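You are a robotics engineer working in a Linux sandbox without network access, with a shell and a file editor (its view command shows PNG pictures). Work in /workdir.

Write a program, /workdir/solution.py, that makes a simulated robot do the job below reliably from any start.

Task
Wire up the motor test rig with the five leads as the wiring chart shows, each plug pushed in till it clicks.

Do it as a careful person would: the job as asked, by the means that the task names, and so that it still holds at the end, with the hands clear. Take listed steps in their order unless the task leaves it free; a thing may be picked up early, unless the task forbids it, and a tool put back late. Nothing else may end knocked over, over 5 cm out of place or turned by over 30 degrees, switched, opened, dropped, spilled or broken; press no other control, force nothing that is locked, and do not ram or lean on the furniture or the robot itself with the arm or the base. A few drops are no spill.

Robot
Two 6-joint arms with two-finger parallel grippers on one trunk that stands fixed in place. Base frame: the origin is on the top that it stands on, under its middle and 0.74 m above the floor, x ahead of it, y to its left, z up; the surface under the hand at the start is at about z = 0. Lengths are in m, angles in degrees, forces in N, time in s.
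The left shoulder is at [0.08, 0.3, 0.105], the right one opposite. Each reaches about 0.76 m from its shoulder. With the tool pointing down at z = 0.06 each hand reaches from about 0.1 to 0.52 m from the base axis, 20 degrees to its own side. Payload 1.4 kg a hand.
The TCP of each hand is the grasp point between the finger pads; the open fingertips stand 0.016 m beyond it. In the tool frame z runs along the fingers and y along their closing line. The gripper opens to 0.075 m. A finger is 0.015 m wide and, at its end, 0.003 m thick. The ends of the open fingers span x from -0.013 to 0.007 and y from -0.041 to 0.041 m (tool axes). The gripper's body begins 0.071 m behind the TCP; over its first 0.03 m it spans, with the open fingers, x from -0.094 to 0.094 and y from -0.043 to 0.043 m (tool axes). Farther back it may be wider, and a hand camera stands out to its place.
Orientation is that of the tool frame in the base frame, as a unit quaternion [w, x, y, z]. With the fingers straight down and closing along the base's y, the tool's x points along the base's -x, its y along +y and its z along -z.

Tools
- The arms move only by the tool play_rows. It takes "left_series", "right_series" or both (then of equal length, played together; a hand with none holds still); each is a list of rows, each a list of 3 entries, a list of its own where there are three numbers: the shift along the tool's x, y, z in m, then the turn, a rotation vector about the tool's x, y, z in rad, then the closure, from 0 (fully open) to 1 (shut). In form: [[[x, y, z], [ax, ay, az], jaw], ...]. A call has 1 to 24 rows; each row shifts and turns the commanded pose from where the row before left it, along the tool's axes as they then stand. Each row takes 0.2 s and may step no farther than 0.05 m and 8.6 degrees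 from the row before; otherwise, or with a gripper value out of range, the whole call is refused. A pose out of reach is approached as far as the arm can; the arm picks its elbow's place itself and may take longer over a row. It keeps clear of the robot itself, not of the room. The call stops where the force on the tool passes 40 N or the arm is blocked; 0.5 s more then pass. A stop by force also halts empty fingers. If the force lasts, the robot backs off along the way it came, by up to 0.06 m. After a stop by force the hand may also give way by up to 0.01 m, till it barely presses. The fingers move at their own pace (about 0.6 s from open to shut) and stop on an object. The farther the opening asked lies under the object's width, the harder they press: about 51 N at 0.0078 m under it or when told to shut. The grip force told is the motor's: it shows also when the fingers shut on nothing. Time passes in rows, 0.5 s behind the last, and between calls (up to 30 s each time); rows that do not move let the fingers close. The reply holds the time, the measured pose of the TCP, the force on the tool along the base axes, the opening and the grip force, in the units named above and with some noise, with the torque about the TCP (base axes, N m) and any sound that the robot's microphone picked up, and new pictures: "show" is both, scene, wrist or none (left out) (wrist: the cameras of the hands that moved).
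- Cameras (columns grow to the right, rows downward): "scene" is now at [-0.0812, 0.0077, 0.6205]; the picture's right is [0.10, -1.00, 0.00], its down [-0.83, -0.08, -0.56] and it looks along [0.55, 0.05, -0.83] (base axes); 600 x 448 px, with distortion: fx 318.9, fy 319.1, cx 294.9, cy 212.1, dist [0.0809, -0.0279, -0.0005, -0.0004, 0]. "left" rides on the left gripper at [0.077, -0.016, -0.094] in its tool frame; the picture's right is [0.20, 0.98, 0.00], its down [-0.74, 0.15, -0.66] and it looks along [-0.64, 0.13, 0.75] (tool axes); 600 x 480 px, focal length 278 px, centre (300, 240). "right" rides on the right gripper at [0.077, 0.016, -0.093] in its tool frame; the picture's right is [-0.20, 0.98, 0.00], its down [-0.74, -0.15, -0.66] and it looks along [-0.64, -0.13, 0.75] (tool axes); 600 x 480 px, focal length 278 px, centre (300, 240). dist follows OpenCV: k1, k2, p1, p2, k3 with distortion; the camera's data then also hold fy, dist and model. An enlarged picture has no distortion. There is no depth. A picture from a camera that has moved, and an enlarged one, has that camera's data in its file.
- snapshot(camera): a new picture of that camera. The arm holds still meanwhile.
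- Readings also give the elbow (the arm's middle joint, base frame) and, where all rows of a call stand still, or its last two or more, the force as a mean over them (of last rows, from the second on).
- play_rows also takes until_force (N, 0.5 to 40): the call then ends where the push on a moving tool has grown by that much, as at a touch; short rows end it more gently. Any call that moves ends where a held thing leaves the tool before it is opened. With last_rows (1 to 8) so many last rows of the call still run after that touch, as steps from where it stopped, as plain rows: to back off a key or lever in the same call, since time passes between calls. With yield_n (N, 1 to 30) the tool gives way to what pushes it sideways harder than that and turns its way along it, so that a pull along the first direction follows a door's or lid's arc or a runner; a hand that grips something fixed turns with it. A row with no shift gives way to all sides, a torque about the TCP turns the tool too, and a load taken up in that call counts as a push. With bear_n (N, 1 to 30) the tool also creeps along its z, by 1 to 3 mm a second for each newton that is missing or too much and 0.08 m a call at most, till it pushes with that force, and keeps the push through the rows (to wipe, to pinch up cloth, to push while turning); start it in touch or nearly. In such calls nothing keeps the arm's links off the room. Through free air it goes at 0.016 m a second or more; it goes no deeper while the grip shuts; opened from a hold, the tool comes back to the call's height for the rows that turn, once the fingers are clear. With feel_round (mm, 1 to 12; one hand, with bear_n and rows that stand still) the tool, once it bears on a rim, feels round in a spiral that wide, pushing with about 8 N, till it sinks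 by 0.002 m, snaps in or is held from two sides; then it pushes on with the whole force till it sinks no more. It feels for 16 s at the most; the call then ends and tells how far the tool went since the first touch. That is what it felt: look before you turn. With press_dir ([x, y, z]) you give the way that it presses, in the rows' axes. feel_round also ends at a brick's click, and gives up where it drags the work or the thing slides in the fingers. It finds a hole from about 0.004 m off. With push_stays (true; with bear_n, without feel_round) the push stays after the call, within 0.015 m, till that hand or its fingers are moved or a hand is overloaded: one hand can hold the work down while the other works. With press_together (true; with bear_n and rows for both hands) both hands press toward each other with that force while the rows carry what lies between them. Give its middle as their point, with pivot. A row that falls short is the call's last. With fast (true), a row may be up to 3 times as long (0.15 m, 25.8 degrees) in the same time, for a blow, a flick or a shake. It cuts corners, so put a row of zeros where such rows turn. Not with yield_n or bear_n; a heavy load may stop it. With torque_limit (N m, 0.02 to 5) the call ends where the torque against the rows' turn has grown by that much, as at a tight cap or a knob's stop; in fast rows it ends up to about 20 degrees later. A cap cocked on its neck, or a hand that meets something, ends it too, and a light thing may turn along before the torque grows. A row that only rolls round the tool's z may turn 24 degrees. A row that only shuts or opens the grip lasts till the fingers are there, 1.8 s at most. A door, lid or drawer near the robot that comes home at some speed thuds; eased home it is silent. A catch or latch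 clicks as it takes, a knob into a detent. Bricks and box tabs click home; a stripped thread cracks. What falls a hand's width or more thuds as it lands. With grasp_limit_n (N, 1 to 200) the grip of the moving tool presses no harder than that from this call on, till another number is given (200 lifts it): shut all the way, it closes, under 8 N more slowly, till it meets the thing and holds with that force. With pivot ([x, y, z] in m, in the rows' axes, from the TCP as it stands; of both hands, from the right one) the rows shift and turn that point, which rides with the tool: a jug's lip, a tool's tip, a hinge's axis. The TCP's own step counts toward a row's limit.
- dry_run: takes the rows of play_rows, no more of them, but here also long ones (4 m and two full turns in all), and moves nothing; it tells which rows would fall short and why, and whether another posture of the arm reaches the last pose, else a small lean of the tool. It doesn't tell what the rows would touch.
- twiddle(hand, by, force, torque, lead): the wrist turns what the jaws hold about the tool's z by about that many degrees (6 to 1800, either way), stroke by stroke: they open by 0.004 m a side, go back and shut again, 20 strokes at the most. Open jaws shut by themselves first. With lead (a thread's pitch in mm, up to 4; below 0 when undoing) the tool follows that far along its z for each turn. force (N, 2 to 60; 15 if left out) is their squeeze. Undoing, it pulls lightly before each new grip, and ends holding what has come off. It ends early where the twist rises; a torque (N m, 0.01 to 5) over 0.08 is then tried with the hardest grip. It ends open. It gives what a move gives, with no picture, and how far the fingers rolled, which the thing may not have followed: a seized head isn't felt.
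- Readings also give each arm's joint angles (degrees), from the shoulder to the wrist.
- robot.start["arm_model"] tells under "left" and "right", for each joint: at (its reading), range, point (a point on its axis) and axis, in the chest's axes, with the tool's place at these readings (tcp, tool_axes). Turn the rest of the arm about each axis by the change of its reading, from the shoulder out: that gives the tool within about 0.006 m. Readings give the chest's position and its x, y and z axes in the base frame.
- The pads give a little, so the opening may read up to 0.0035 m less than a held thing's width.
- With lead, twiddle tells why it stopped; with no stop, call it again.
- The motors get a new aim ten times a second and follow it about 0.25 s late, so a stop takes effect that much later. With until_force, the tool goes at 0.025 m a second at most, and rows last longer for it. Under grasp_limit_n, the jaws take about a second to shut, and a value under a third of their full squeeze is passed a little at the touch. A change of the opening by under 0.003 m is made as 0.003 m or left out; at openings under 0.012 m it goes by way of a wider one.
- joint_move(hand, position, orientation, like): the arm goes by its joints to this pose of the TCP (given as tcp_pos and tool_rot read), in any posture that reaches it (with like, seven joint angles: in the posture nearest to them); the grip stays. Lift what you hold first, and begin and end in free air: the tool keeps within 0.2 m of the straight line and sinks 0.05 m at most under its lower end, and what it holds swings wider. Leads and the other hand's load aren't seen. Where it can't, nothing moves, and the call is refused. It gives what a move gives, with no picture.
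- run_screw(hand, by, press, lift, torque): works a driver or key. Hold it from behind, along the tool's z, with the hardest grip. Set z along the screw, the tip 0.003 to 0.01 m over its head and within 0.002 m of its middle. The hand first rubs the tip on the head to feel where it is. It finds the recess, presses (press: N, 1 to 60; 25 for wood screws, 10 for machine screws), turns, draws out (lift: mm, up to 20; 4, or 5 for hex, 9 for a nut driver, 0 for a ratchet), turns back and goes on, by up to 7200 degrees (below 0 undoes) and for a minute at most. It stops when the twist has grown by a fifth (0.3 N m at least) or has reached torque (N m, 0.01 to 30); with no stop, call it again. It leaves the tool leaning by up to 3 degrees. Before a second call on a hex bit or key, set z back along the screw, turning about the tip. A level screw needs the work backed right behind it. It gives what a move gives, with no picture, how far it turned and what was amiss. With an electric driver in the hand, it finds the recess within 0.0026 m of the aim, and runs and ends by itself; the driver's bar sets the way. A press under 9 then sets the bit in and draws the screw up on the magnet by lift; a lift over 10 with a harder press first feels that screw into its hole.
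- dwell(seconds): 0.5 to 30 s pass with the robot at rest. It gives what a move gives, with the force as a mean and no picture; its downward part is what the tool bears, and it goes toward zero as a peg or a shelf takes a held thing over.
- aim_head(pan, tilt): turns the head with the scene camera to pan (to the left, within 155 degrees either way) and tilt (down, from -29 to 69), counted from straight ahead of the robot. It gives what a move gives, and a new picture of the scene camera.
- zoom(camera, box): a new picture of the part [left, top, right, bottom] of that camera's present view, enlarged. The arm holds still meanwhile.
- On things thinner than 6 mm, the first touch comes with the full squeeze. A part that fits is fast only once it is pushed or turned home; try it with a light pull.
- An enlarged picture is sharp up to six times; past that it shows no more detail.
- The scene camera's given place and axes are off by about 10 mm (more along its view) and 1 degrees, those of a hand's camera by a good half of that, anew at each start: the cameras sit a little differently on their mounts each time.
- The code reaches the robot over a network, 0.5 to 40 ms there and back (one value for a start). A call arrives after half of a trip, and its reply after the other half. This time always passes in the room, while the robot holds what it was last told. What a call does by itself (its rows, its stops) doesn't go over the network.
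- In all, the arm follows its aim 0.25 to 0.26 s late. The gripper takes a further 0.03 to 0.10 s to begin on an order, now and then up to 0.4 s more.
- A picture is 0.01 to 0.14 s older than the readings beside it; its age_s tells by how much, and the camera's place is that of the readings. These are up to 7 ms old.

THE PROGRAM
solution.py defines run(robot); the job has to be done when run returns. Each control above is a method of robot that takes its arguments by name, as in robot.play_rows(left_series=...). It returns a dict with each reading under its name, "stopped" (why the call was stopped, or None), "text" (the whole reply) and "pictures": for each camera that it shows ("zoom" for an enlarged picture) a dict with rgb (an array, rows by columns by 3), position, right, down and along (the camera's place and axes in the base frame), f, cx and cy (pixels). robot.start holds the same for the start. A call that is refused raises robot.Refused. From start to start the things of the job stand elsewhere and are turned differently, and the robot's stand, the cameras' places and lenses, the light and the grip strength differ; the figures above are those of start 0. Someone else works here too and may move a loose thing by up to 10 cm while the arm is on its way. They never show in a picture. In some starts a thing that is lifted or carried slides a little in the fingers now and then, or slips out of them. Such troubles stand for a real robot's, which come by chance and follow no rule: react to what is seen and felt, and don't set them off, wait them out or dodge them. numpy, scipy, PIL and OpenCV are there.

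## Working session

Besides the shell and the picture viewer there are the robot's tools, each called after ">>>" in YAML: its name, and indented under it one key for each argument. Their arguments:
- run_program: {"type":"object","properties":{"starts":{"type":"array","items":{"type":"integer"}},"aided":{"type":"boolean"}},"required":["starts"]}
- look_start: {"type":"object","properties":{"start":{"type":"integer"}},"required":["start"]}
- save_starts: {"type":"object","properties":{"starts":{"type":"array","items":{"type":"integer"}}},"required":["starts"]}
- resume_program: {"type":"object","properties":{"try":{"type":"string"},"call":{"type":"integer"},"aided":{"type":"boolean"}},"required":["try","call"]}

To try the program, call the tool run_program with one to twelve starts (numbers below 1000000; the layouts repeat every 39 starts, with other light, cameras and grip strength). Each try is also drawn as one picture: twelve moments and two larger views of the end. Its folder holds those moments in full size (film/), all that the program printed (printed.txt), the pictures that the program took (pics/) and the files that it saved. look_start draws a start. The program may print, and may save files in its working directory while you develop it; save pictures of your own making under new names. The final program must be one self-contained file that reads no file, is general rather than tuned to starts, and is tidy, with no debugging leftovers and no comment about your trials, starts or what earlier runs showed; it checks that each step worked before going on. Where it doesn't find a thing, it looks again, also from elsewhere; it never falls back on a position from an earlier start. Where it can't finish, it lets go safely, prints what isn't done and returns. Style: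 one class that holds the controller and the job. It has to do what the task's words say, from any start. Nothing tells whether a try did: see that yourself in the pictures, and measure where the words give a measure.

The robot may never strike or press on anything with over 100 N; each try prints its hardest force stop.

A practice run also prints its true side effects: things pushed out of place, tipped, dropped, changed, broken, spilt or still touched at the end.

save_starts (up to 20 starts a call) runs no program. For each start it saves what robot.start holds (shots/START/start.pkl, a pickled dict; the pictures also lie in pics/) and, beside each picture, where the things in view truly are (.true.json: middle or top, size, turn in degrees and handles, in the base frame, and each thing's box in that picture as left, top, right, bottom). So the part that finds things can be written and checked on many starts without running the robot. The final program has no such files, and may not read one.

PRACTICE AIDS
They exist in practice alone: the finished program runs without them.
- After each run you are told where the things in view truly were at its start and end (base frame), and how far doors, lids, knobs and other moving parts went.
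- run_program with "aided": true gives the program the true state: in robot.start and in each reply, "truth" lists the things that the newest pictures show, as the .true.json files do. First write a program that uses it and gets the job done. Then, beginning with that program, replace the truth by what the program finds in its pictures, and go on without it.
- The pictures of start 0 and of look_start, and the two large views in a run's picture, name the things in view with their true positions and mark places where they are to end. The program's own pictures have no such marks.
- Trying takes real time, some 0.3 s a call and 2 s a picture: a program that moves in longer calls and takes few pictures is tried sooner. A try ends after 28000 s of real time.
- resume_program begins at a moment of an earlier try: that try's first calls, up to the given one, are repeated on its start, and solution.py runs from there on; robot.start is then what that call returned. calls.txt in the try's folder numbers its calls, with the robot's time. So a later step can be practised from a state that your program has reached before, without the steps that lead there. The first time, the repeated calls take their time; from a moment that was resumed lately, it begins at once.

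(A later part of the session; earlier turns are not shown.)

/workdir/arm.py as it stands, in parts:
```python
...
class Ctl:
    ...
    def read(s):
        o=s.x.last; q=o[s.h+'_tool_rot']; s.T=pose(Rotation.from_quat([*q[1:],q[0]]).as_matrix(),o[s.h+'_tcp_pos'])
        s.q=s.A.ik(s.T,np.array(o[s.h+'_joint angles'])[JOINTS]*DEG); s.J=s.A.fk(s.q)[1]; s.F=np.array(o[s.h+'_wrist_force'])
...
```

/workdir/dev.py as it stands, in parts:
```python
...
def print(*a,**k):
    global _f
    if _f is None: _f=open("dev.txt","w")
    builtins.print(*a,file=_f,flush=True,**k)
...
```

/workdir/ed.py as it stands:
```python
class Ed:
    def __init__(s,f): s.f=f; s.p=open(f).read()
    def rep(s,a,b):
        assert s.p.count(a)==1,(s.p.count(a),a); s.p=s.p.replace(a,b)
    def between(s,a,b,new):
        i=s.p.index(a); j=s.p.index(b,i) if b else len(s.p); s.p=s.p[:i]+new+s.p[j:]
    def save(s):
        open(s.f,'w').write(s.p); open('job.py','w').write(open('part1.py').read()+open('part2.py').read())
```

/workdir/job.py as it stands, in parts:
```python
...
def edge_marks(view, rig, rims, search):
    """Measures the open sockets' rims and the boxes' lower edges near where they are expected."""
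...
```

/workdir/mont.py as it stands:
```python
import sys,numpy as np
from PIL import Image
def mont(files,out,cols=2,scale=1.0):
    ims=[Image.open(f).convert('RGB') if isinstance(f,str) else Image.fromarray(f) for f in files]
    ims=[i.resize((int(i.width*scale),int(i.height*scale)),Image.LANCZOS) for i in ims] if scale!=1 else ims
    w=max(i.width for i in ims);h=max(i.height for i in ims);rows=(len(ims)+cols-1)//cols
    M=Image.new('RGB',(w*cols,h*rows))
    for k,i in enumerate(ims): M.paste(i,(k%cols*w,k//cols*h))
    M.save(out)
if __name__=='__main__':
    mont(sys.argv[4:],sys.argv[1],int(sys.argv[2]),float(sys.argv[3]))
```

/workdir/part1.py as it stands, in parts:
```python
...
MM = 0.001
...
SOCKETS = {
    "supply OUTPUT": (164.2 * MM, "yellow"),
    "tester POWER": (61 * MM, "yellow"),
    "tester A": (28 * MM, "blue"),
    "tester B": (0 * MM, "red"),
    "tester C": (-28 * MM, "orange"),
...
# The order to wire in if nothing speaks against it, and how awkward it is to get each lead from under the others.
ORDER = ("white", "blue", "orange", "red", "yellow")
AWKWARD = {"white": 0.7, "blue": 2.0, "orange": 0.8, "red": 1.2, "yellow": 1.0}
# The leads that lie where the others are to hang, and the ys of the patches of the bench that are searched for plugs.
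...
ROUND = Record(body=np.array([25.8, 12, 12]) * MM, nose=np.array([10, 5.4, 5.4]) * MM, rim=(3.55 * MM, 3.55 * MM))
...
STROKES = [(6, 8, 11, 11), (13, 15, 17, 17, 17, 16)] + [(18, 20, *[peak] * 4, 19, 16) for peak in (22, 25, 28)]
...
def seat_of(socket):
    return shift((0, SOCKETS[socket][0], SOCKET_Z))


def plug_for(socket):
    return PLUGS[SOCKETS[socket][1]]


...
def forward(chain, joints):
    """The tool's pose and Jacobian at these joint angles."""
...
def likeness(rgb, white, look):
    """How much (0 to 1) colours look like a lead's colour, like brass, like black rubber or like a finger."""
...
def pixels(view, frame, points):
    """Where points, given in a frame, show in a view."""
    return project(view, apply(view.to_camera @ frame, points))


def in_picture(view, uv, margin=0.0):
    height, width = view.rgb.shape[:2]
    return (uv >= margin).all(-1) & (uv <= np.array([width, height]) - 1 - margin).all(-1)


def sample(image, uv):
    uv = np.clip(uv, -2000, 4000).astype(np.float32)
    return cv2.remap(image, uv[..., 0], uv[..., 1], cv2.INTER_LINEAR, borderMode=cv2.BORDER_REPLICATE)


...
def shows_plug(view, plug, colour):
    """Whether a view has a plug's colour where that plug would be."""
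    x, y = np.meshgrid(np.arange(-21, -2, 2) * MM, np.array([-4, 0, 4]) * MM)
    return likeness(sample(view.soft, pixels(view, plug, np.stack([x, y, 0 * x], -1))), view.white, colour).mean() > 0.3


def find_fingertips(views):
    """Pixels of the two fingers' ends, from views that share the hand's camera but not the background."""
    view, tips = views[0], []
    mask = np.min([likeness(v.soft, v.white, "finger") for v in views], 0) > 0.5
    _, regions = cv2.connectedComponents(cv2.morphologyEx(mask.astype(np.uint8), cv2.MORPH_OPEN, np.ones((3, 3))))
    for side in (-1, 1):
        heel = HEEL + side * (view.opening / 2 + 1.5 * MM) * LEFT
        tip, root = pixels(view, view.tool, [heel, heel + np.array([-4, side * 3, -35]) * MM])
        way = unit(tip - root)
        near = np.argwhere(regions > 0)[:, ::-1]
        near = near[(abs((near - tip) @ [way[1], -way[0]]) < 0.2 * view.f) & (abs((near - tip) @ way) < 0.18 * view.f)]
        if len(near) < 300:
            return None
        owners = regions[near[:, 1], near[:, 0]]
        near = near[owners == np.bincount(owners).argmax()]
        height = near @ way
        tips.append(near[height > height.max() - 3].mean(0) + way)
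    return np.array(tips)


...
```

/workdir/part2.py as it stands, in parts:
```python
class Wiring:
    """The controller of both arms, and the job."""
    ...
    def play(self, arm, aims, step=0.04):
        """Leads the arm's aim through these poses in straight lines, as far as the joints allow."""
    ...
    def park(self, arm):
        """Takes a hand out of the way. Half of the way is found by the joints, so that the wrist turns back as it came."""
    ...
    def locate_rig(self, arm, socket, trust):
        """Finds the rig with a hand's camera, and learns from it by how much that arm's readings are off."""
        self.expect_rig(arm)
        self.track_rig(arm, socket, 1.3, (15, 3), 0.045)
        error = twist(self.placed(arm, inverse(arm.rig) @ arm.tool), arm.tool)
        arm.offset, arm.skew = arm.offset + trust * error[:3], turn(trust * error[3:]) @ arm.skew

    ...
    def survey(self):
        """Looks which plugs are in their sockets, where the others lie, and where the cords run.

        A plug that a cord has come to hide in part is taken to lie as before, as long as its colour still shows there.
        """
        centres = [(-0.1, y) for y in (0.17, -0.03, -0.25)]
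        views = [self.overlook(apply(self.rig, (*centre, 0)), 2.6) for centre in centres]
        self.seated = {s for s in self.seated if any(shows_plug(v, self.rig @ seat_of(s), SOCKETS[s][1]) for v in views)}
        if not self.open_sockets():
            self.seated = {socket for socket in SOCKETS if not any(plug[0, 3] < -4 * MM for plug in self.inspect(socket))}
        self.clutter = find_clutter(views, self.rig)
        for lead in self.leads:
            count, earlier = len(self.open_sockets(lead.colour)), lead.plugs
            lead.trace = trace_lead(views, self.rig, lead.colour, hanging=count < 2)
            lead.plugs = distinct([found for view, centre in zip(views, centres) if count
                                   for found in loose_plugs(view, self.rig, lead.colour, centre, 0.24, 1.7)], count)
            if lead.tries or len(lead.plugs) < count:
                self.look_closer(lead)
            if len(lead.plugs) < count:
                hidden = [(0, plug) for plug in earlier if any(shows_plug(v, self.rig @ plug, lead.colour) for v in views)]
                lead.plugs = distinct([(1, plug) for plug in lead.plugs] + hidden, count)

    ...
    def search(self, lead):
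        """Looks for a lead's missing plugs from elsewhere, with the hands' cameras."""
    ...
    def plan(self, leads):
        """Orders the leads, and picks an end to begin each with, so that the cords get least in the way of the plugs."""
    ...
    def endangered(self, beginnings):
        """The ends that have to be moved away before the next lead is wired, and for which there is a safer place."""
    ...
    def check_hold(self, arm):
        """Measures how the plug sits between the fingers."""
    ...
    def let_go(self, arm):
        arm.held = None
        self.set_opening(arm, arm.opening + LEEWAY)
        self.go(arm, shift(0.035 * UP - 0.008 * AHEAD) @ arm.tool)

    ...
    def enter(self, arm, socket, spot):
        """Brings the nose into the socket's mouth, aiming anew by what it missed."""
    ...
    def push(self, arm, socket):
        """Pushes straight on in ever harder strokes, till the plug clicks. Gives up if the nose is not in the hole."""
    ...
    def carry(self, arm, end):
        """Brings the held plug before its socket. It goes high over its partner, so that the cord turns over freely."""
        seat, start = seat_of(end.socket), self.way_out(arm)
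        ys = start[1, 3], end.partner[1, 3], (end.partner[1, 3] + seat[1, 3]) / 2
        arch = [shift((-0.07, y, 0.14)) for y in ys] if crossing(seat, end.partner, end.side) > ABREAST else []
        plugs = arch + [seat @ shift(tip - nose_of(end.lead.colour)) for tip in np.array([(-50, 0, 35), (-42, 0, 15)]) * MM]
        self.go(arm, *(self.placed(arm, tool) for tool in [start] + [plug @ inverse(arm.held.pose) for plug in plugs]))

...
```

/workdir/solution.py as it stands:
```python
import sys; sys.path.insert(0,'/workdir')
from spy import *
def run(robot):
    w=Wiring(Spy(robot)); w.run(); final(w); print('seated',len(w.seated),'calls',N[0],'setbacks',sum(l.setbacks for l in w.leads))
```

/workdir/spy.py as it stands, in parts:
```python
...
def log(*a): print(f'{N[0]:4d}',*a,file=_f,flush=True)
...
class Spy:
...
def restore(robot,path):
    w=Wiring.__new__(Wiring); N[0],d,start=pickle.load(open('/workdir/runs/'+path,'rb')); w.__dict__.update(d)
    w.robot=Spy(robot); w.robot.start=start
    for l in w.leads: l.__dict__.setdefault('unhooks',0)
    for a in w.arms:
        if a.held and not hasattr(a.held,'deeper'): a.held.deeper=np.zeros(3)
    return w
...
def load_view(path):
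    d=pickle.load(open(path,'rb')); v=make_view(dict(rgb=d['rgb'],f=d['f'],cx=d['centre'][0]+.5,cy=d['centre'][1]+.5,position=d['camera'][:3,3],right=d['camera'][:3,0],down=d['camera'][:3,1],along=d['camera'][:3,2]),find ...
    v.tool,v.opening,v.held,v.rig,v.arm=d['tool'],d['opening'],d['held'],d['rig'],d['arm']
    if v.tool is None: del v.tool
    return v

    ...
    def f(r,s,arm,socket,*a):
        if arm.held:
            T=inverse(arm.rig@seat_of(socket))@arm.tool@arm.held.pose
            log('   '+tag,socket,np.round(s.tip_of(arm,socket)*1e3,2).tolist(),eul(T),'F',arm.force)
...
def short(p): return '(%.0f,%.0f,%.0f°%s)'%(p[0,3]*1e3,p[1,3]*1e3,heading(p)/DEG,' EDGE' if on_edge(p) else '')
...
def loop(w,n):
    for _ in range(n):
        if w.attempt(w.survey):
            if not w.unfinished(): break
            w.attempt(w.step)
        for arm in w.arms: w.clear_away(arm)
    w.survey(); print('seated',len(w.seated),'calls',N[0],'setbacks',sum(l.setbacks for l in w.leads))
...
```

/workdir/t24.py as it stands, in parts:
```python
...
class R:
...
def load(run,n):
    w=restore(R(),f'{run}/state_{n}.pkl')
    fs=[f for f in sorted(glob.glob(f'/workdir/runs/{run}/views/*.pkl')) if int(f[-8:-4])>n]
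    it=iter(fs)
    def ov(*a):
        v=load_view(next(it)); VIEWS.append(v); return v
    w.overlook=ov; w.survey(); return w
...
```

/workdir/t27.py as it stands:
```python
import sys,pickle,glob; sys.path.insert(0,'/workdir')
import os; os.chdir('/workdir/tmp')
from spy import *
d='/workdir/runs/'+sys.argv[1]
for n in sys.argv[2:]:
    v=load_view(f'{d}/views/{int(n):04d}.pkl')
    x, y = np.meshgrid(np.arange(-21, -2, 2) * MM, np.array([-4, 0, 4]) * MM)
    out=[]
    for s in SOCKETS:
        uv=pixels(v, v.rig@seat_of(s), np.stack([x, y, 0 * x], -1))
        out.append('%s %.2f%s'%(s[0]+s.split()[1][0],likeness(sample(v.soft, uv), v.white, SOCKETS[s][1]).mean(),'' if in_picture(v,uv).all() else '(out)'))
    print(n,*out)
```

View /workdir/m.png

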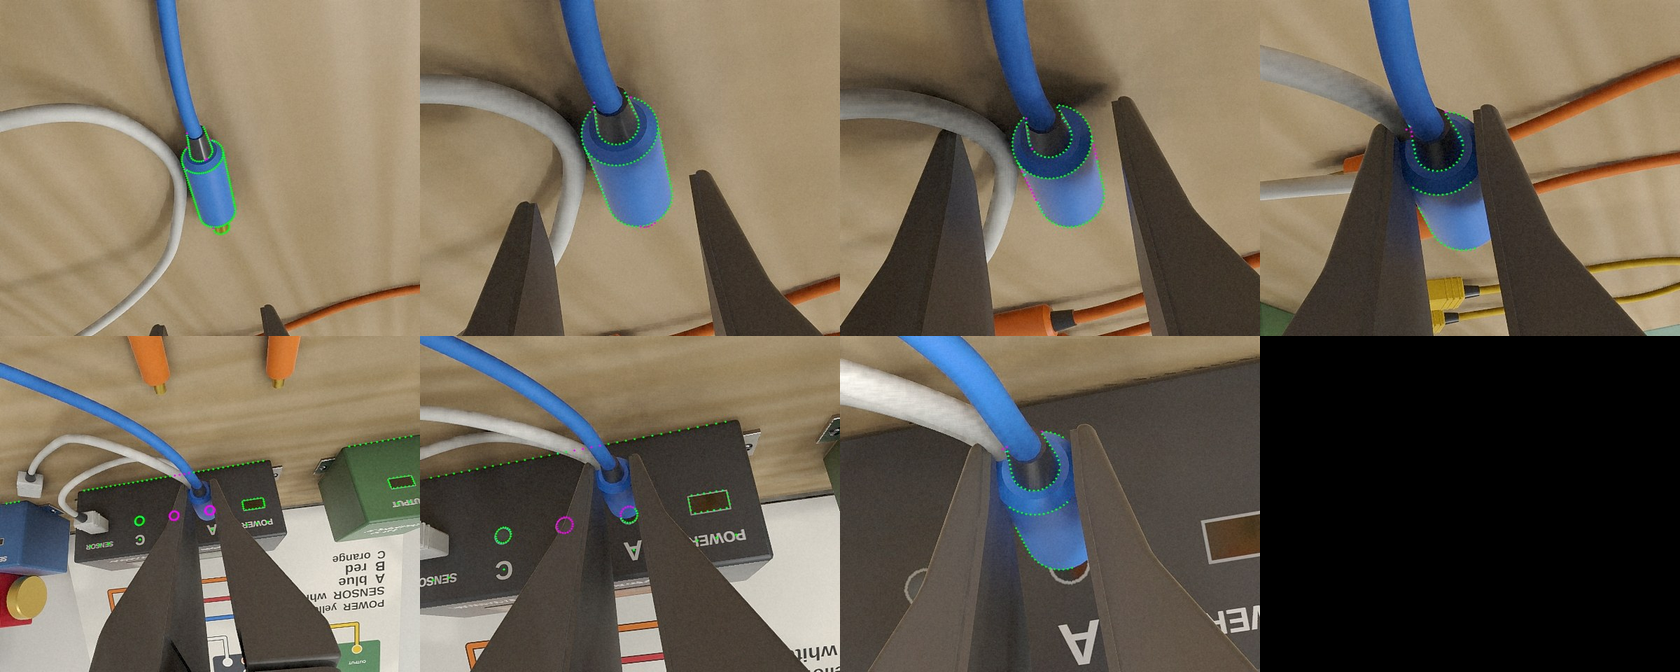

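```bash
cd /workdir && grep -E "SURVEY" runs/051_start92/dev.txt | sed -n 6p | cut -c1-150;  grep -E "SURVEY|inspect" runs/051_start91/dev.txt | sed -n '7,11p;16,30p' | cut -c1-120; python3 mont.py m.png 4 0.55 $(ls runs/051_start91/dbg/*_top.jpg | sed -n '1p;6,12p'); python3 mont.py m2.png 6 0.5 $(ls runs/051_start91/dbg/0{20[6-9],2[1-7][0-9],28[0-5]}_plug.jpg 2>/dev/null| head -18)
```

```text
 179 SURVEY seated 3 b(-163,-85,80°)0.4 o(-89,73,4°)0.0(-100,18,-3°)0.0 r(-31,-283,27°)0.0(-8,-329,27°)0.0 y(-35,215,-29°)0.0(-61,169,-30°)0.0
 204 SURVEY seated 5 b(-152,-112,45°)0.8 r(-113,-250,4°)1.0(-109,-302,5°)0.0 y(-48,162,-20°)0.0(-67,113,-21°)0.0
 218 SURVEY seated 5 b(-156,-106,78°)1.0 r(-113,-250,4°)0.8(-109,-302,5°)0.0 y(-48,162,-20°)0.0(-67,113,-21°)0.0
 232 SURVEY seated 5 b(-156,-106,78°)1.0 r(-113,-250,4°)0.8(-109,-302,5°)0.0 y(-48,162,-20°)0.0(-67,113,-21°)0.0
 254 SURVEY seated 5 b(-78,-11,60°)1.0 r(-113,-250,5°)0.0(-109,-302,5°)0.0 y(-48,162,-20°)0.0(-67,113,-21°)0.0
 274 SURVEY seated 5 b(-90,27,70°)0.0 r(-113,-250,5°)0.0(-109,-302,5°)0.0 y(-48,162,-20°)0.0(-67,113,-21°)0.0
 431   inspect supply OUTPUT -0.8
 432   inspect tester POWER -1.7
 433   inspect tester A 0.8
 434   inspect tester B 0.0
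 435   inspect tester C -0.7
 436   inspect tester SENSOR -1.2
 437   inspect motor SENSOR -1.5
 438   inspect motor A -1.1
 439   inspect motor B -1.6
 440   inspect motor C 0.3
 440 SURVEY seated 10 
```

View /workdir/m.png

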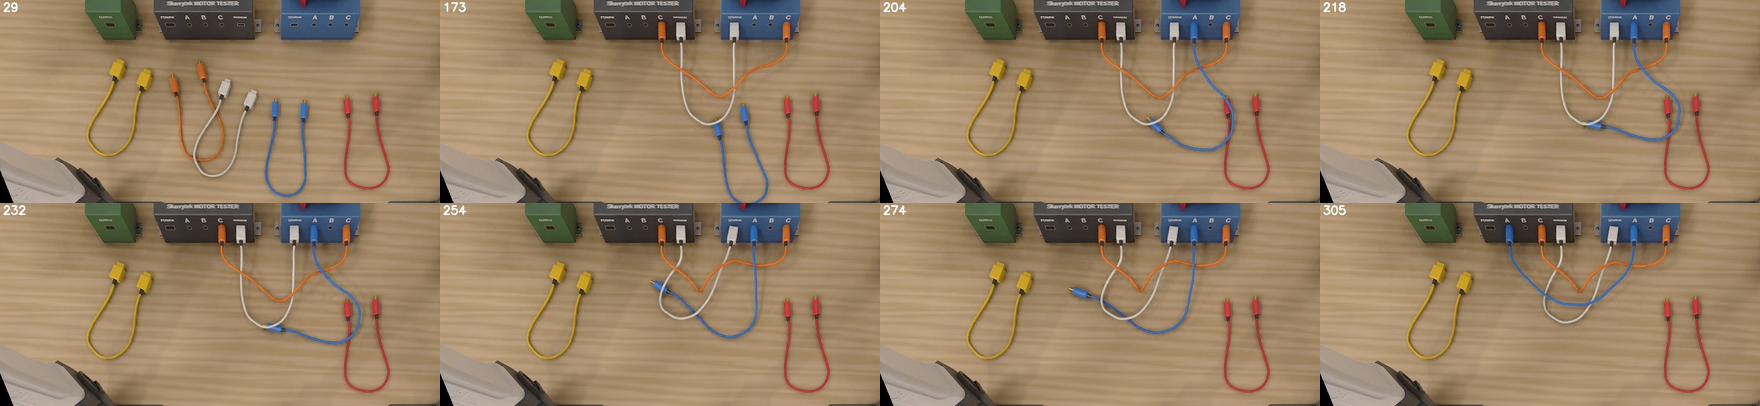

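View /workdir/m2.png

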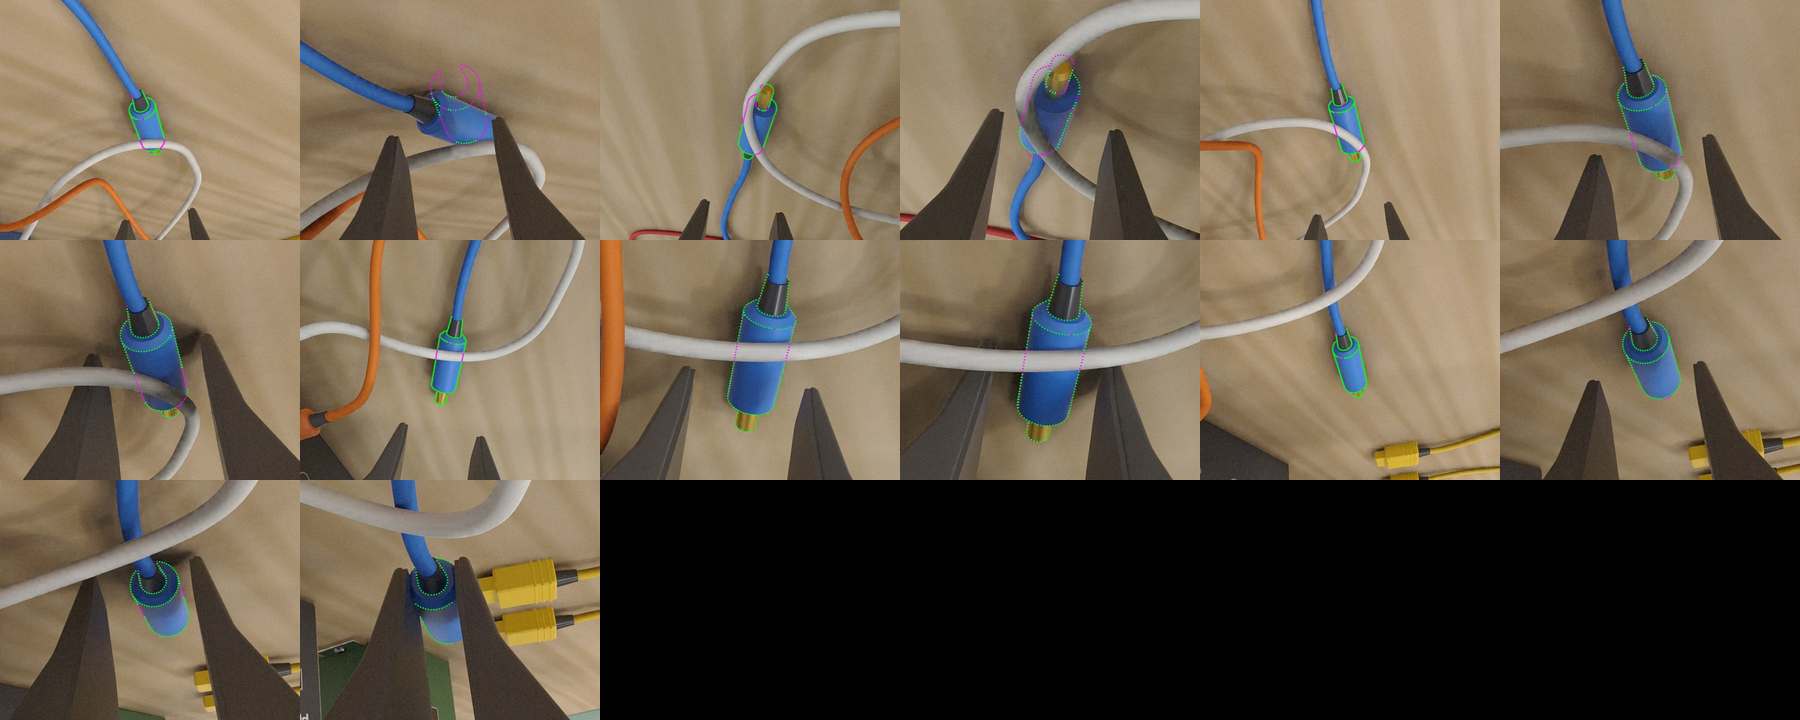

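```bash
cd /workdir && cat > t28.py <<'EOF'
import glob,re,sys
rows=[]
for d in sorted(glob.glob('runs/04[34]_*')+glob.glob('runs/05*_*')):
    try: L=open(d+'/dev.txt').read().split('\n')
    except: continue
    order='';f={};pr=[];last=None
    for l in L:
        m=re.search(r'FETCH \w+ (\w)',l)
        if m: last=m.group(1); f[last]=f.get(last,0)+1
        if 'PUSH' in l and 'True' in l: order+=last
        if 'pop' in l: order+='!'
        if 'PRINT' in l and 'HOOK' not in l: pr.append(last)
    s=int(d.split('start')[1]); rows.append((s%39,s,order,' '.join(f'{k}{f.get(k,0)}' for k in 'bwory'),''.join(map(str,pr))))
for r in sorted(rows): print(*r)
EOF
python3 t28.py
```

```text
0 78 bbwwrrooyy b2 w2 o3 r2 y2 
1 79 bbwwoorryy b2 w2 o2 r2 y2 
2 80 bbwwrrooyy b2 w4 o2 r4 y4 y
3 81 bbwwoorryy b2 w3 o2 r2 y2 
4 43 bbwwoorryy b3 w2 o3 r2 y3 y
4 82 bbwwoorryy b3 w2 o3 r2 y2 
5 83 bbwwrrooyy b2 w5 o3 r2 y2 w
6 84 bbwwoorryy b2 w2 o3 r2 y2 
7 85 bbwwoorryy b2 w2 o3 r2 y2 
8 47 bbwwoorryy b2 w5 o3 r3 y2 
8 86 bbwwoorryy b2 w5 o4 r4 y2 or
9 48 wwbboorryy b2 w2 o2 r3 y3 ry
9 87 wwbboorryy b2 w2 o2 r2 y2 
10 49 bbwwoorryy b2 w3 o2 r2 y2 
10 88 bbwwoorryy b2 w3 o2 r2 y2 
11 50 wwbbrroyy b2 w3 o7 r2 y2 woyyyyyyyy
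11 89 bbwwrrooyy b3 w2 o6 r2 y2 
12 51 bbwwoorr b2 w5 o4 r2 y0 rrrrrrrrr
12 90 bbwwoorryy b2 w4 o3 r2 y4 y
13 91 wwoobbrryy b7 w2 o2 r2 y2 bb
14 53 bbwwoorryy b3 w4 o3 r2 y2 w
14 92 wwb!boorryy b3 w2 o3 r2 y3 y
15 54 bbwwrrooyy b2 w2 o3 r3 y2 
15 93 bbwwrrooyy b2 w2 o3 r3 y2 r
16 55 bbwwoorryy b2 w2 o3 r2 y2 
17 56 bbwwoorryy b2 w5 o2 r2 y2 w
18 57 bbwwoorry!y!y!r!r!!b b8 w2 o6 r4 y15 yyyyyyyyyyyoyoybbbbbbbbbbbbbb
18 96 bbwwoorryy b2 w2 o4 r2 y3 
19 58 wwrrb!brwooyy b4 w6 o3 r3 y2 bww
20 59 wwbboorryy b2 w2 o3 r2 y2 
21 60 bbwwoorryy b2 w2 o2 r2 y2 
22 61 wwbboorryy b2 w2 o2 r3 y2 
23 62 bbwwoorry b2 w2 o3 r2 y10 yyyyyyyyy
23 101 bbwwoorryy b2 w2 o3 r2 y3 
24 63 bbwwoorryy b3 w2 o2 r2 y2 
25 64 bbwwrrooyy b2 w2 o3 r2 y2 
26 65 bbwwoorryy b2 w3 o3 r2 y2 
27 66 bbwwoorryy b2 w3 o3 r2 y2 
28 67 bbwwoorryy b2 w7 o3 r2 y2 wwww
29 68 bbwwoorryy b5 w3 o2 r2 y2 bb
30 69 bbwwrrooyy b3 w2 o3 r3 y2 
31 70 bbwwoorryy b2 w3 o3 r2 y2 
33 72 bbwwoorryy b2 w2 o3 r2 y2 
34 73 bbwwoorryy b2 w5 o2 r2 y2 w
35 74 bbwwoorryy b2 w2 o2 r3 y2 
36 75 bbwwoorryy b2 w2 o3 r2 y2 
37 76 bbwwoorryy b2 w2 o3 r2 y2 
38 77 bbwwrrooyy b2 w2 o2 r2 y3 y
```

```bash
cd /workdir && cat t24.py; cat > t29.py <<'EOF'
import sys,pickle,glob; sys.path.insert(0,'/workdir')
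import os; os.chdir('/workdir/tmp')
from spy import *
import spy
res={}
for d in sorted(glob.glob('/workdir/runs/04[34]_*')+glob.glob('/workdir/runs/05*_*')):
    s=int(d.split('start')[1])
    if s%39 in res or not os.path.exists(d+'/dev.txt'): continue
    n=min(int(f.split('_')[-1][:-4]) for f in glob.glob(d+'/state_*'))
    _,st,start=pickle.load(open(f'{d}/state_{n}.pkl','rb'))
    w=Wiring.__new__(Wiring); w.__dict__.update(st)
    it=iter(range(n+1,n+40))
    w.overlook=lambda p,z:load_view(f'{d}/views/{next(it):04d}.pkl')
    for l in w.leads: l.unhooks=0
    w.survey(); del w.overlook; res[s%39]=w.__dict__
pickle.dump(res,open('/workdir/tmp/first_surveys.pkl','wb')); print(sorted(res))
EOF
python3 t29.py
```

```text
import sys,os; os.makedirs('tmp/w',exist_ok=True); os.chdir('tmp/w'); sys.path.insert(0,'/workdir')
from spy import *
import spy; spy.save=lambda *a:None
class R:
    start=None
    class Refused(Exception): pass
    def dry_run(s,**k): return dict(text='',time=0)
def load(run,n):
    w=restore(R(),f'{run}/state_{n}.pkl')
    fs=[f for f in sorted(glob.glob(f'/workdir/runs/{run}/views/*.pkl')) if int(f[-8:-4])>n]
    it=iter(fs)
    def ov(*a):
        v=load_view(next(it)); VIEWS.append(v); return v
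    w.overlook=ov; w.survey(); return w
if __name__=='__main__':
    w=load(sys.argv[1],int(sys.argv[2])); leads=w.unfinished(); E={}
    eo=w.ends_of
    def keep_ends(l): E.setdefault(l.colour,eo(l)); return E[l.colour]
    w.ends_of=keep_ends; w.plan(leads); print(''.join(l.colour[0] for l in w.order))
    for c in E:
        for e in E[c]:
            if e.upset<4: print(c,short(e.plug),e.socket,'up %.1f'%e.upset,'cov',{k[0]:round(float(v),1) for k,v in e.covered.items() if v>.05 and k!=c},'blk',{k[0]:round(float(v),1) for k,v in e.blocked.items() if v>.05 and k!=c})Traceback (most recent call last):
  File "/workdir/t29.py", line 15, in <module>
    w.survey(); del w.overlook; res[s%39]=w.__dict__
    ~~~~~~~~^^
  File "/workdir/spy.py", line 77, in w
    fn0(*a,**k); return fn(*a,**k)
    ~~~^^^^^^^^
  File "/workdir/spy.py", line 111, in <lambda>
    before(Wiring,'survey',lambda s:(save(s),VIEWS.clear()))
                                     ~~~~^^^
  File "/workdir/spy.py", line 55, in save
    pickle.dump((N[0],d,w.robot.start),open(f'state_{N[0]}.pkl','wb')); log('state',tag,'real %.0f'%(time.time()-T0))
                        ^^^^^^^
AttributeError: 'Wiring' object has no attribute 'robot'. Did you mean: 'room'?
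```

```bash
cd /workdir && cat > t29.py <<'EOF'
from t24 import *
res={}
for d in sorted(glob.glob('/workdir/runs/04[34]_*')+glob.glob('/workdir/runs/05*_*')):
    s=int(d.split('start')[1])
    if s%39 in res or not os.path.exists(d+'/dev.txt'): continue
    n=min(int(f.split('_')[-1][:-4]) for f in glob.glob(d+'/state_*'))
    w=load(d.split('/')[-1],n); del w.overlook, w.robot; res[s%39]=w.__dict__
pickle.dump(res,open('/workdir/tmp/first_surveys.pkl','wb')); print(sorted(res))
EOF
python3 t29.py; cat > t30.py <<'EOF'
from t24 import *
res=pickle.load(open('/workdir/tmp/first_surveys.pkl','rb'))
for k in sorted(res):
    w=Wiring.__new__(Wiring); w.__dict__.update(res[k]); w.robot=R(); out=[]
    for aw,order in ((2.0,'white blue'),(2.0,'blue white'),(3.0,'blue white'),(4.0,'blue white')):
        job.AWKWARD['blue']=aw; job.ORDER=tuple(order.split())+("orange","red","yellow")
        b=w.plan(w.leads); out.append(''.join(l.colour[0] for l in w.order)+'('+''.join(e.lead.colour[0] for e in w.endangered(b))+')')
    if any(o[0]!='b' for o in out): print(k,*out,' '.join(l.colour[0]+''.join(short(p) for p in l.plugs) for l in w.leads[:2]))
EOF
python3 t30.py
```

```text
[0, 1, 2, 3, 4, 5, 6, 7, 8, 9, 10, 11, 12, 13, 14, 15, 16, 17, 18, 19, 20, 21, 22, 23, 24, 25, 26, 27, 28, 29, 30, 31, 33, 34, 35, 36, 37, 38]
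9 wbory() bwory() bwory() bwory() w(-35,-45,10°)(-26,-96,11°) b(-111,-125,27°)(-91,-175,23°)
13 wbory(b) wbory(b) bwory(wwo) bwory(wwo) w(-82,-32,-20°)(-103,-79,-23°) b(-118,-120,-3°)(-121,-172,-3°)
14 wbory(b) bwory(wo) bwory(wo) bwory(wo) w(-107,-26,9°)(-100,-78,5°) b(-145,-138,-1°)(-134,-172,2°)
19 wbory() bwory(wwo) bwory(wwo) bwory(wwo) w(-70,-12,-16°)(-84,-72,-23°) b(-57,-113,-15°)(-70,-163,-14°)
20 wbory() bwory(wo) bwory(wo) bwory(wo) w(-69,-65,-9°)(-77,-116,-8°) b(-38,-178,-1°)(-39,-230,-1°)
22 wbory() wbory() wbory() bwory() w(-50,-38,-11°)(-60,-89,-14°) b(-69,-179,-4°)(-72,-230,-4°)
```

```bash
cd /workdir && python3 - <<'EOF'
from ed import Ed
e=Ed('part1.py')
e.rep('ORDER = ("white", "blue", "orange", "red", "yellow")','ORDER = ("blue", "white", "orange", "red", "yellow")')
e.rep('AWKWARD = {"white": 0.7, "blue": 2.0,','AWKWARD = {"blue": 3.0, "white": 0.7,')
e.rep('''    return likeness(sample(view.soft, pixels(view, plug, np.stack([x, y, 0 * x], -1))), view.white, colour).mean() > 0.3
''','''    uv = pixels(view, plug, np.stack([x, y, 0 * x], -1))
    return (likeness(sample(view.soft, uv), view.white, colour) * in_picture(view, uv)).mean() > 0.3
''')
e.save()
EOF
cat runs/04[3-9]*/dev.txt runs/05*/dev.txt | grep -E "^ *[0-9]+ +inspect" | awk '{print $3,$4,$5}' | python3 -c "
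import sys,collections,numpy as np
D=collections.defaultdict(list)
for l in sys.stdin: a,b,c=l.split(); D[a+' '+b].append(float(c))
for k,v in D.items(): print(k,len(v),'mean %.1f sd %.1f min %.1f max %.1f'%(np.mean(v),np.std(v),min(v),max(v)))
"; grep -h -B6 -A1 "heard: snap" runs/050_start7[2-5]/dev.txt | grep -E " tip " | awk '{print $3,$4,$5}' | tail -24 | tr '\n' ' '
```

```text
supply OUTPUT 48 mean -0.5 sd 0.9 min -1.6 max 1.8
tester POWER 48 mean -1.0 sd 0.6 min -2.0 max 0.8
tester A 48 mean 0.8 sd 1.0 min -1.2 max 2.5
tester B 54 mean -0.0 sd 0.8 min -1.4 max 2.4
tester C 70 mean -0.1 sd 0.8 min -1.9 max 1.5
tester SENSOR 48 mean -0.3 sd 1.1 min -2.3 max 2.0
motor SENSOR 47 mean -0.4 sd 1.0 min -1.7 max 1.9
motor A 58 mean -0.0 sd 0.9 min -1.4 max 2.0
motor B 52 mean 0.4 sd 0.9 min -1.6 max 2.1
motor C 56 mean -0.1 sd 1.0 min -1.6 max 2.1
motor SENSOR [-1.33, motor SENSOR [0.11, motor SENSOR [2.25, tester SENSOR [-0.84, tester SENSOR [2.11, tester SENSOR [4.23, tester C [0.22, tester C [3.5, tester C [5.0, motor C [1.03, motor C [2.8, motor C [4.26, motor B [-0.0, motor B [1.73, motor B [4.21, tester B [0.32, tester B [1.87, tester B [4.52, tester POWER [0.08, tester POWER [1.11, tester POWER [3.49, supply OUTPUT [-0.54, supply OUTPUT [0.39, supply OUTPUT [2.48, 
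```

```bash
cd /workdir && grep -c "inspect" runs/04[3-9]*/dev.txt runs/05*/dev.txt | grep -v ":10$" | tr '\n' ' '; echo; python3 t27.py 051_start92 28 29; python3 t27.py 051_start80 28 29; python3 t27.py 051_start81 28 29; grep -E "inspect|pop|SURVEY" runs/044_start62/dev.txt | tail -8 | cut -c1-120
```

```text
runs/043_start50/dev.txt:0 runs/043_start51/dev.txt:0 runs/043_start57/dev.txt:53 runs/044_start62/dev.txt:0 runs/045_start43/dev.txt:0 runs/045_start49/dev.txt:0 runs/045_start51/dev.txt:0 runs/045_start57/dev.txt:0 runs/045_start61/dev.txt:0 runs/045_start62/dev.txt:0 runs/045_start66/dev.txt:0 runs/045_start68/dev.txt:0 runs/045_start71/dev.txt:0 runs/045_start72/dev.txt:0 runs/047_start57/dev.txt:20 runs/048_start62/dev.txt:20 runs/049_start51/dev.txt:0 runs/050_start90/dev.txt:9 runs/051_start82/dev.txt:9 runs/051_start84/dev.txt:9 runs/051_start92/dev.txt:9 
28 sO 0.00 tP 0.00 tA 0.00 tB 0.00 tC 0.00 tS 0.01 mS 0.00 mA 0.97 mB 0.00 mC 0.00
29 sO 0.00(out) tP 0.00(out) tA 0.00 tB 0.00 tC 0.00 tS 0.01 mS 0.00 mA 0.97 mB 0.00 mC 0.00
28 sO 0.00 tP 0.00 tA 0.00 tB 0.00 tC 0.00 tS 0.00 mS 0.00 mA 0.96 mB 0.00 mC 0.00
29 sO 0.00(out) tP 0.00 tA 0.00 tB 0.00 tC 0.00 tS 0.00 mS 0.00 mA 0.96 mB 0.00 mC 0.00
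28 sO 0.00 tP 0.00 tA 0.00 tB 0.00 tC 0.00 tS 0.00 mS 0.00 mA 0.97 mB 0.00 mC 0.00
29 sO 0.01(out) tP 0.00 tA 0.00 tB 0.00 tC 0.00 tS 0.00 mS 0.00 mA 0.97 mB 0.00 mC 0.00
 417 SURVEY seated 8 y(-111,87,86°)0.0(-69,57,58°)0.1
 464 SURVEY seated 9 y(-40,116,100° EDGE)0.0
 477 SURVEY seated 9 y(-39,116,98° EDGE)0.0
 490 SURVEY seated 9 y(-39,116,98° EDGE)0.0
 503 SURVEY seated 9 y(-39,116,100°)0.0
 516 SURVEY seated 9 y(-39,116,100°)0.0
 531 SURVEY seated 9 y(-35,114,90°)0.0
 551 SURVEY seated 9 y(-38,117,80°)0.0
```

```bash
cd /workdir && cat > t31.py <<'EOF'
from t24 import *
import collections
from multiprocessing import Pool
def one(d):
    out=[]
    L=[int(l.split()[0]) for l in open(d+'/dev.txt') if 'SURVEY' in l]
    ns=sorted(int(f.split('_')[-1][:-4]) for f in glob.glob(d+'/state_*'))
    for n in ns:
        fs=[f'{d}/views/{n+k:04d}.pkl' for k in (1,2,3)]
        if not all(map(os.path.exists,fs)): continue
        vs=[load_view(f) for f in fs]
        if any(v.arm!='scene' for v in vs): continue
        st=pickle.load(open(f'{d}/state_{n}.pkl','rb'))[1]
        cnt={s:0 for s in SOCKETS}
        for v in vs:
            m=edge_marks(v,st['rig'],list(SOCKETS),1.0*MM)
            if m:
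                for s in SOCKETS: cnt[s]=max(cnt[s],int(((m.owner==s)&(m.weight>0)).sum()))
        out+=[(d[-11:],n,s,s in st['seated'],cnt[s]) for s in SOCKETS]
    return out
ds=sorted(glob.glob('/workdir/runs/05[01]_*'))
with Pool(4) as p: R_=sum(p.map(one,ds),[])
for s in SOCKETS:
    for seated in (False,True):
        v=np.array([r[4] for r in R_ if r[2]==s and r[3]==seated]); print(s,'seated' if seated else 'open  ',len(v),'>=11: %.3f >=14: %.3f >=16: %.3f >=18: %.3f'%tuple((v>=k).mean() for k in (11,14,16,18)))
EOF
nproc; time python3 t31.py
```

```text
2
supply OUTPUT open   284 >=11: 1.000 >=14: 1.000 >=16: 1.000 >=18: 1.000
supply OUTPUT seated 37 >=11: 0.189 >=14: 0.000 >=16: 0.000 >=18: 0.000
tester POWER open   282 >=11: 1.000 >=14: 1.000 >=16: 1.000 >=18: 1.000
tester POWER seated 39 >=11: 0.513 >=14: 0.205 >=16: 0.051 >=18: 0.000
tester A open   93 >=11: 1.000 >=14: 1.000 >=16: 1.000 >=18: 1.000
tester A seated 228 >=11: 0.000 >=14: 0.000 >=16: 0.000 >=18: 0.000
tester B open   229 >=11: 1.000 >=14: 1.000 >=16: 1.000 >=18: 1.000
tester B seated 92 >=11: 0.011 >=14: 0.000 >=16: 0.000 >=18: 0.000
tester C open   170 >=11: 1.000 >=14: 1.000 >=16: 1.000 >=18: 1.000
tester C seated 151 >=11: 0.377 >=14: 0.013 >=16: 0.000 >=18: 0.000
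tester SENSOR open   119 >=11: 1.000 >=14: 1.000 >=16: 1.000 >=18: 1.000
tester SENSOR seated 202 >=11: 0.658 >=14: 0.347 >=16: 0.000 >=18: 0.000
motor SENSOR open   109 >=11: 1.000 >=14: 1.000 >=16: 1.000 >=18: 1.000
motor SENSOR seated 212 >=11: 0.264 >=14: 0.123 >=16: 0.057 >=18: 0.052
motor A open   64 >=11: 1.000 >=14: 1.000 >=16: 1.000 >=18: 1.000
motor A seated 257 >=11: 0.000 >=14: 0.000 >=16: 0.000 >=18: 0.000
motor B open   202 >=11: 1.000 >=14: 1.000 >=16: 1.000 >=18: 1.000
motor B seated 119 >=11: 0.000 >=14: 0.000 >=16: 0.000 >=18: 0.000
motor C open   198 >=11: 1.000 >=14: 1.000 >=16: 1.000 >=18: 1.000
motor C seated 123 >=11: 0.008 >=14: 0.000 >=16: 0.000 >=18: 0.000
real	0m7.122s
user	0m11.880s
sys	0m1.472s
```

```bash
cd /workdir && sed -i "s/for k in (11,14,16,18)/for k in (17,18,19,20)/; s/>=11: %.3f >=14: %.3f >=16: %.3f >=18: %.3f/17: %.3f 18: %.3f 19: %.3f 20: %.3f/; s#runs/05\[01\]_\*')#runs/05[01]_*')+glob.glob('/workdir/runs/044_*')#" t31.py && echo "print([r for r in R_ if r[3] and r[4]>=17])" >> t31.py && python3 t31.py | grep -v "seated.*17: 0.000" | cut -c1-900
```

```text
supply OUTPUT open   421 17: 1.000 18: 1.000 19: 1.000 20: 1.000
tester POWER open   433 17: 1.000 18: 1.000 19: 1.000 20: 1.000
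tester A open   138 17: 1.000 18: 1.000 19: 1.000 20: 1.000
tester B open   346 17: 1.000 18: 1.000 19: 1.000 20: 1.000
tester C open   257 17: 1.000 18: 1.000 19: 1.000 20: 1.000
tester SENSOR open   177 17: 1.000 18: 1.000 19: 1.000 20: 1.000
motor SENSOR open   168 17: 1.000 18: 1.000 19: 1.000 20: 1.000
motor SENSOR seated 317 17: 0.038 18: 0.035 19: 0.025 20: 0.025
motor A open   96 17: 1.000 18: 1.000 19: 1.000 20: 1.000
motor B open   307 17: 1.000 18: 1.000 19: 1.000 20: 1.000
motor C open   297 17: 1.000 18: 1.000 19: 1.000 20: 1.000
[('051_start80', 238, 'motor SENSOR', True, 18), ('051_start80', 256, 'motor SENSOR', True, 18), ('051_start80', 290, 'motor SENSOR', True, 18), ('051_start80', 310, 'motor SENSOR', True, 17), ('051_start92', 207, 'motor SENSOR', True, 20), ('051_start92', 238, 'motor SENSOR', True, 20), ('051_start92', 270, 'motor SENSOR', True, 20), ('051_start92', 309, 'motor SENSOR', True, 20), ('051_start92', 341, 'motor SENSOR', True, 20), ('051_start92', 380, 'motor SENSOR', True, 20), ('051_start92', 401, 'motor SENSOR', True, 20), ('051_start92', 442, 'motor SENSOR', True, 20)]
```

```bash
cd /workdir && python3 - <<'EOF'
from ed import Ed
e=Ed('part1.py')
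e.rep('''def find_fingertips(views):''','''def shows_rim(view, rig, socket):
    """Whether a view shows the rim of a round socket, which a plug would hide."""
    marks = plug_for(socket) is ROUND and edge_marks(view, rig, [socket], MM)
    return bool(marks) and (marks.weight[marks.owner == socket] > 0).sum() > 17


def find_fingertips(views):''')
e.save()
e=Ed('part2.py')
e.rep('''        self.seated = {s for s in self.seated if any(shows_plug(v, self.rig @ seat_of(s), SOCKETS[s][1]) for v in views)}
''','''        self.seated = {s for s in self.seated if any(shows_plug(v, self.rig @ seat_of(s), SOCKETS[s][1]) for v in views)
                       and not any(shows_rim(v, self.rig, s) for v in views)}
''')
e.save()
EOF
grep -E "PLUG IN|SURVEY" runs/050_start79/dev.txt | cut -c1-60 | tr '\n' '|'
cat > stuck.py <<'EOF'
import sys; sys.path.insert(0,'/workdir')
from spy import *
def run(robot):
    path,n=open('/workdir/tmp/state').read().split(); w=restore(robot,path)
    arm=[a for a in w.arms if a.held][0]; end=arm.held.end; full=list(job.STROKES)
    w.check_hold(arm); w.carry(arm,end); w.locate_rig(arm,end.socket,0.4); w.enter(arm,end.socket,np.array([0,0,.5*MM]))
    job.STROKES[:]=full[:2]; log('half push',w.push(arm,end.socket)); job.STROKES[:]=full
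    w.seated.add(end.socket); arm.held=None; w.play(arm,[forward(arm.chain,arm.joints+arm.sag)[0]]*2); w.let_go(arm); w.park(arm)
    loop(w,int(n))
EOF
cp stuck.py solution.py
```

```text
  29 SURVEY seated 0 w(-38,-61,13°)0.0(-27,-112,13°)0.0 b(-5|  40 PLUG IN right motor A |  62 SURVEY seated 1 w(-38,-61,13°)0.0(-27,-112,13°)1.0 b(-3|  74 PLUG IN right tester A |  96 SURVEY seated 2 w(-38,-61,13°)0.0(-27,-112,13°)0.0 o(-8| 107 PLUG IN right motor SENSOR | 129 SURVEY seated 3 w(-38,-60,16°)0.0 o(-86,84,16°)0.0(-72,| 140 PLUG IN right tester SENSOR | 162 SURVEY seated 4 o(-86,84,15°)0.0(-72,33,16°)0.1 r(-3,-3| 171 PLUG IN left tester C | 193 SURVEY seated 5 o(-84,90,45°)0.0 r(-3,-300,26°)0.0(19,-| 205 PLUG IN right motor C flip| 227 SURVEY seated 6 r(-3,-300,26°)0.0(19,-346,27°)0.0 y(-65| 238 PLUG IN right motor B | 260 SURVEY seated 7 r(-1,-343,-21°)0.0 y(-65,201,4°)0.0(-61| 272 PLUG IN right tester B flip| 294 SURVEY seated 8 y(-65,201,4°)0.0(-61,149,3°)0.0| 303 PLUG IN left tester POWER | 325 SURVEY seated 9 y(-63,203,43°)0.0| 334 PLUG IN left supply OUTPUT | 366 SURVEY seated 10 |
```

```bash
cd /workdir && echo 050_start79/state_334.pkl 6 > tmp/state
```

```text
(no output)
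```

>>> resume_program:
  try: "050_start79"
  call: 334
  aided: true

```text
start 79: the program ran to its end; ended at 420 s after 85 calls; force stops 0; side effects: none; picture: runs/052_start79/film.png
truly, at the start (base frame, m): yellow lead middle [0.225, 0.19, 0.003]; yellow plug middle [0.319, 0.222, 0.006], turned -87.0 degrees; yellow plug middle [0.322, 0.17, 0.006], turned -87.0 degrees; orange lead middle [0.211, 0.052, 0.003]; orange plug middle [0.297, 0.102, 0.006], turned -75.0 degrees; orange plug middle [0.311, 0.052, 0.006], turned -75.0 degrees; white lead middle [0.257, -0.088, 0.003]; white plug middle [0.345, -0.042, 0.005], turned -78.0 degrees; white plug middle [0.357, -0.092, 0.005], turned -78.0 degrees; blue lead middle [0.228, -0.12, 0.004]; blue plug middle [0.324, -0.136, 0.006], turned -111.0 degrees; blue plug middle [0.309, -0.18, 0.006], turned -112.0 degrees; red lead middle [0.307, -0.349, 0.003]; red plug middle [0.382, -0.283, 0.006], turned -64.0 degrees; red plug middle [0.405, -0.33, 0.006], turned -64.0 degrees; scrap tray middle [0.357, -0.47, 0.015], turned -90.0 degrees
truly, at the end (base frame, m): yellow lead middle [0.29, 0.133, 0.018]; yellow plug middle [0.384, 0.185, 0.036], turned -90.0 degrees; yellow plug middle [0.384, 0.082, 0.036], turned -90.0 degrees; orange lead middle [0.315, -0.113, 0.03]; orange plug middle [0.383, -0.222, 0.036], turned -90.0 degrees; orange plug middle [0.384, -0.007, 0.036], turned -90.0 degrees; white lead middle [0.29, -0.087, 0.016]; white plug middle [0.384, -0.04, 0.036], turned -90.0 degrees; white plug middle [0.384, -0.132, 0.036], turned -90.0 degrees; blue lead middle [0.303, -0.059, 0.023]; blue plug middle [0.384, 0.049, 0.036], turned -88.0 degrees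; blue plug middle [0.384, -0.166, 0.036], turned -91.0 degrees; red lead middle [0.309, -0.089, 0.033]; red plug middle [0.384, -0.194, 0.036], turned -90.0 degrees; red plug middle [0.384, 0.021, 0.036], turned -90.0 degrees; wheel nut middle [0.347, -0.65, 0.094], turned -90.0 degrees
seated 10 calls 419 setbacks 0
```

```bash
cd /workdir && grep -E "half|inspect|SURVEY|FETCH|PRINT|CLOSER|PUSH|heard" runs/052_start79/dev.txt | cut -c1-110 | head -40; echo 050_start79/state_272.pkl 8 > tmp/state
```

```text
 348 PUSH supply OUTPUT False F [-12.2   0.5  -2.1]
 348 half push False
 357 CLOSER yellow ['(-18,171,23°)']
 357 SURVEY seated 9 y(-18,171,23°)0.0
 358 FETCH left yellow (-18,171,23°) grip -24 1 30 to supply OUTPUT
 389    # ['heard: snap']
 389 PUSH supply OUTPUT True F [-13.7   0.7  -2.8]
 397   inspect supply OUTPUT -1.5
 398   inspect tester POWER -1.0
 399   inspect tester A 2.2
 400   inspect tester B 0.0
 401   inspect tester C -0.7
 402   inspect tester SENSOR -1.2
 403   inspect motor SENSOR -0.3
 404   inspect motor A 0.0
 405   inspect motor B -1.5
 406   inspect motor C -1.6
 406 SURVEY seated 10 
 410   inspect supply OUTPUT -0.1
 411   inspect tester POWER -1.0
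 412   inspect tester A 0.7
 413   inspect tester B 1.5
 414   inspect tester C -0.7
 415   inspect tester SENSOR -1.1
 416   inspect motor SENSOR -0.3
 417   inspect motor A 0.1
 418   inspect motor B -0.8
 419   inspect motor C -1.6
 419 SURVEY seated 10 
```

>>> resume_program:
  try: "050_start79"
  call: 272
  aided: true

```text
start 79: the program ran to its end; ended at 446 s after 170 calls; force stops 0; side effects: none; picture: runs/053_start79/film.png
truly, at the start (base frame, m): yellow lead middle [0.225, 0.19, 0.003]; yellow plug middle [0.319, 0.222, 0.006], turned -87.0 degrees; yellow plug middle [0.322, 0.17, 0.006], turned -87.0 degrees; orange lead middle [0.211, 0.052, 0.003]; orange plug middle [0.297, 0.102, 0.006], turned -75.0 degrees; orange plug middle [0.311, 0.052, 0.006], turned -75.0 degrees; white lead middle [0.257, -0.088, 0.003]; white plug middle [0.345, -0.042, 0.005], turned -78.0 degrees; white plug middle [0.357, -0.092, 0.005], turned -78.0 degrees; blue lead middle [0.228, -0.12, 0.004]; blue plug middle [0.324, -0.136, 0.006], turned -111.0 degrees; blue plug middle [0.309, -0.18, 0.006], turned -112.0 degrees; red lead middle [0.307, -0.349, 0.003]; red plug middle [0.382, -0.283, 0.006], turned -64.0 degrees; red plug middle [0.405, -0.33, 0.006], turned -64.0 degrees; scrap tray middle [0.357, -0.47, 0.015], turned -90.0 degrees
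truly, at the end (base frame, m): yellow lead middle [0.29, 0.134, 0.018]; yellow plug middle [0.384, 0.185, 0.036], turned -90.0 degrees; yellow plug middle [0.384, 0.082, 0.036], turned -90.0 degrees; orange lead middle [0.315, -0.113, 0.03]; orange plug middle [0.383, -0.222, 0.036], turned -91.0 degrees; orange plug middle [0.384, -0.007, 0.036], turned -90.0 degrees; white lead middle [0.29, -0.086, 0.016]; white plug middle [0.384, -0.04, 0.036], turned -90.0 degrees; white plug middle [0.384, -0.132, 0.036], turned -90.0 degrees; blue lead middle [0.303, -0.059, 0.023]; blue plug middle [0.384, 0.049, 0.036], turned -88.0 degrees; blue plug middle [0.384, -0.166, 0.036], turned -91.0 degrees; red lead middle [0.307, -0.087, 0.031]; red plug middle [0.384, -0.194, 0.036], turned -90.0 degrees; red plug middle [0.384, 0.021, 0.036], turned -91.0 degrees; wheel nut middle [0.347, -0.65, 0.094], turned -90.0 degrees
seated 10 calls 442 setbacks 0
```

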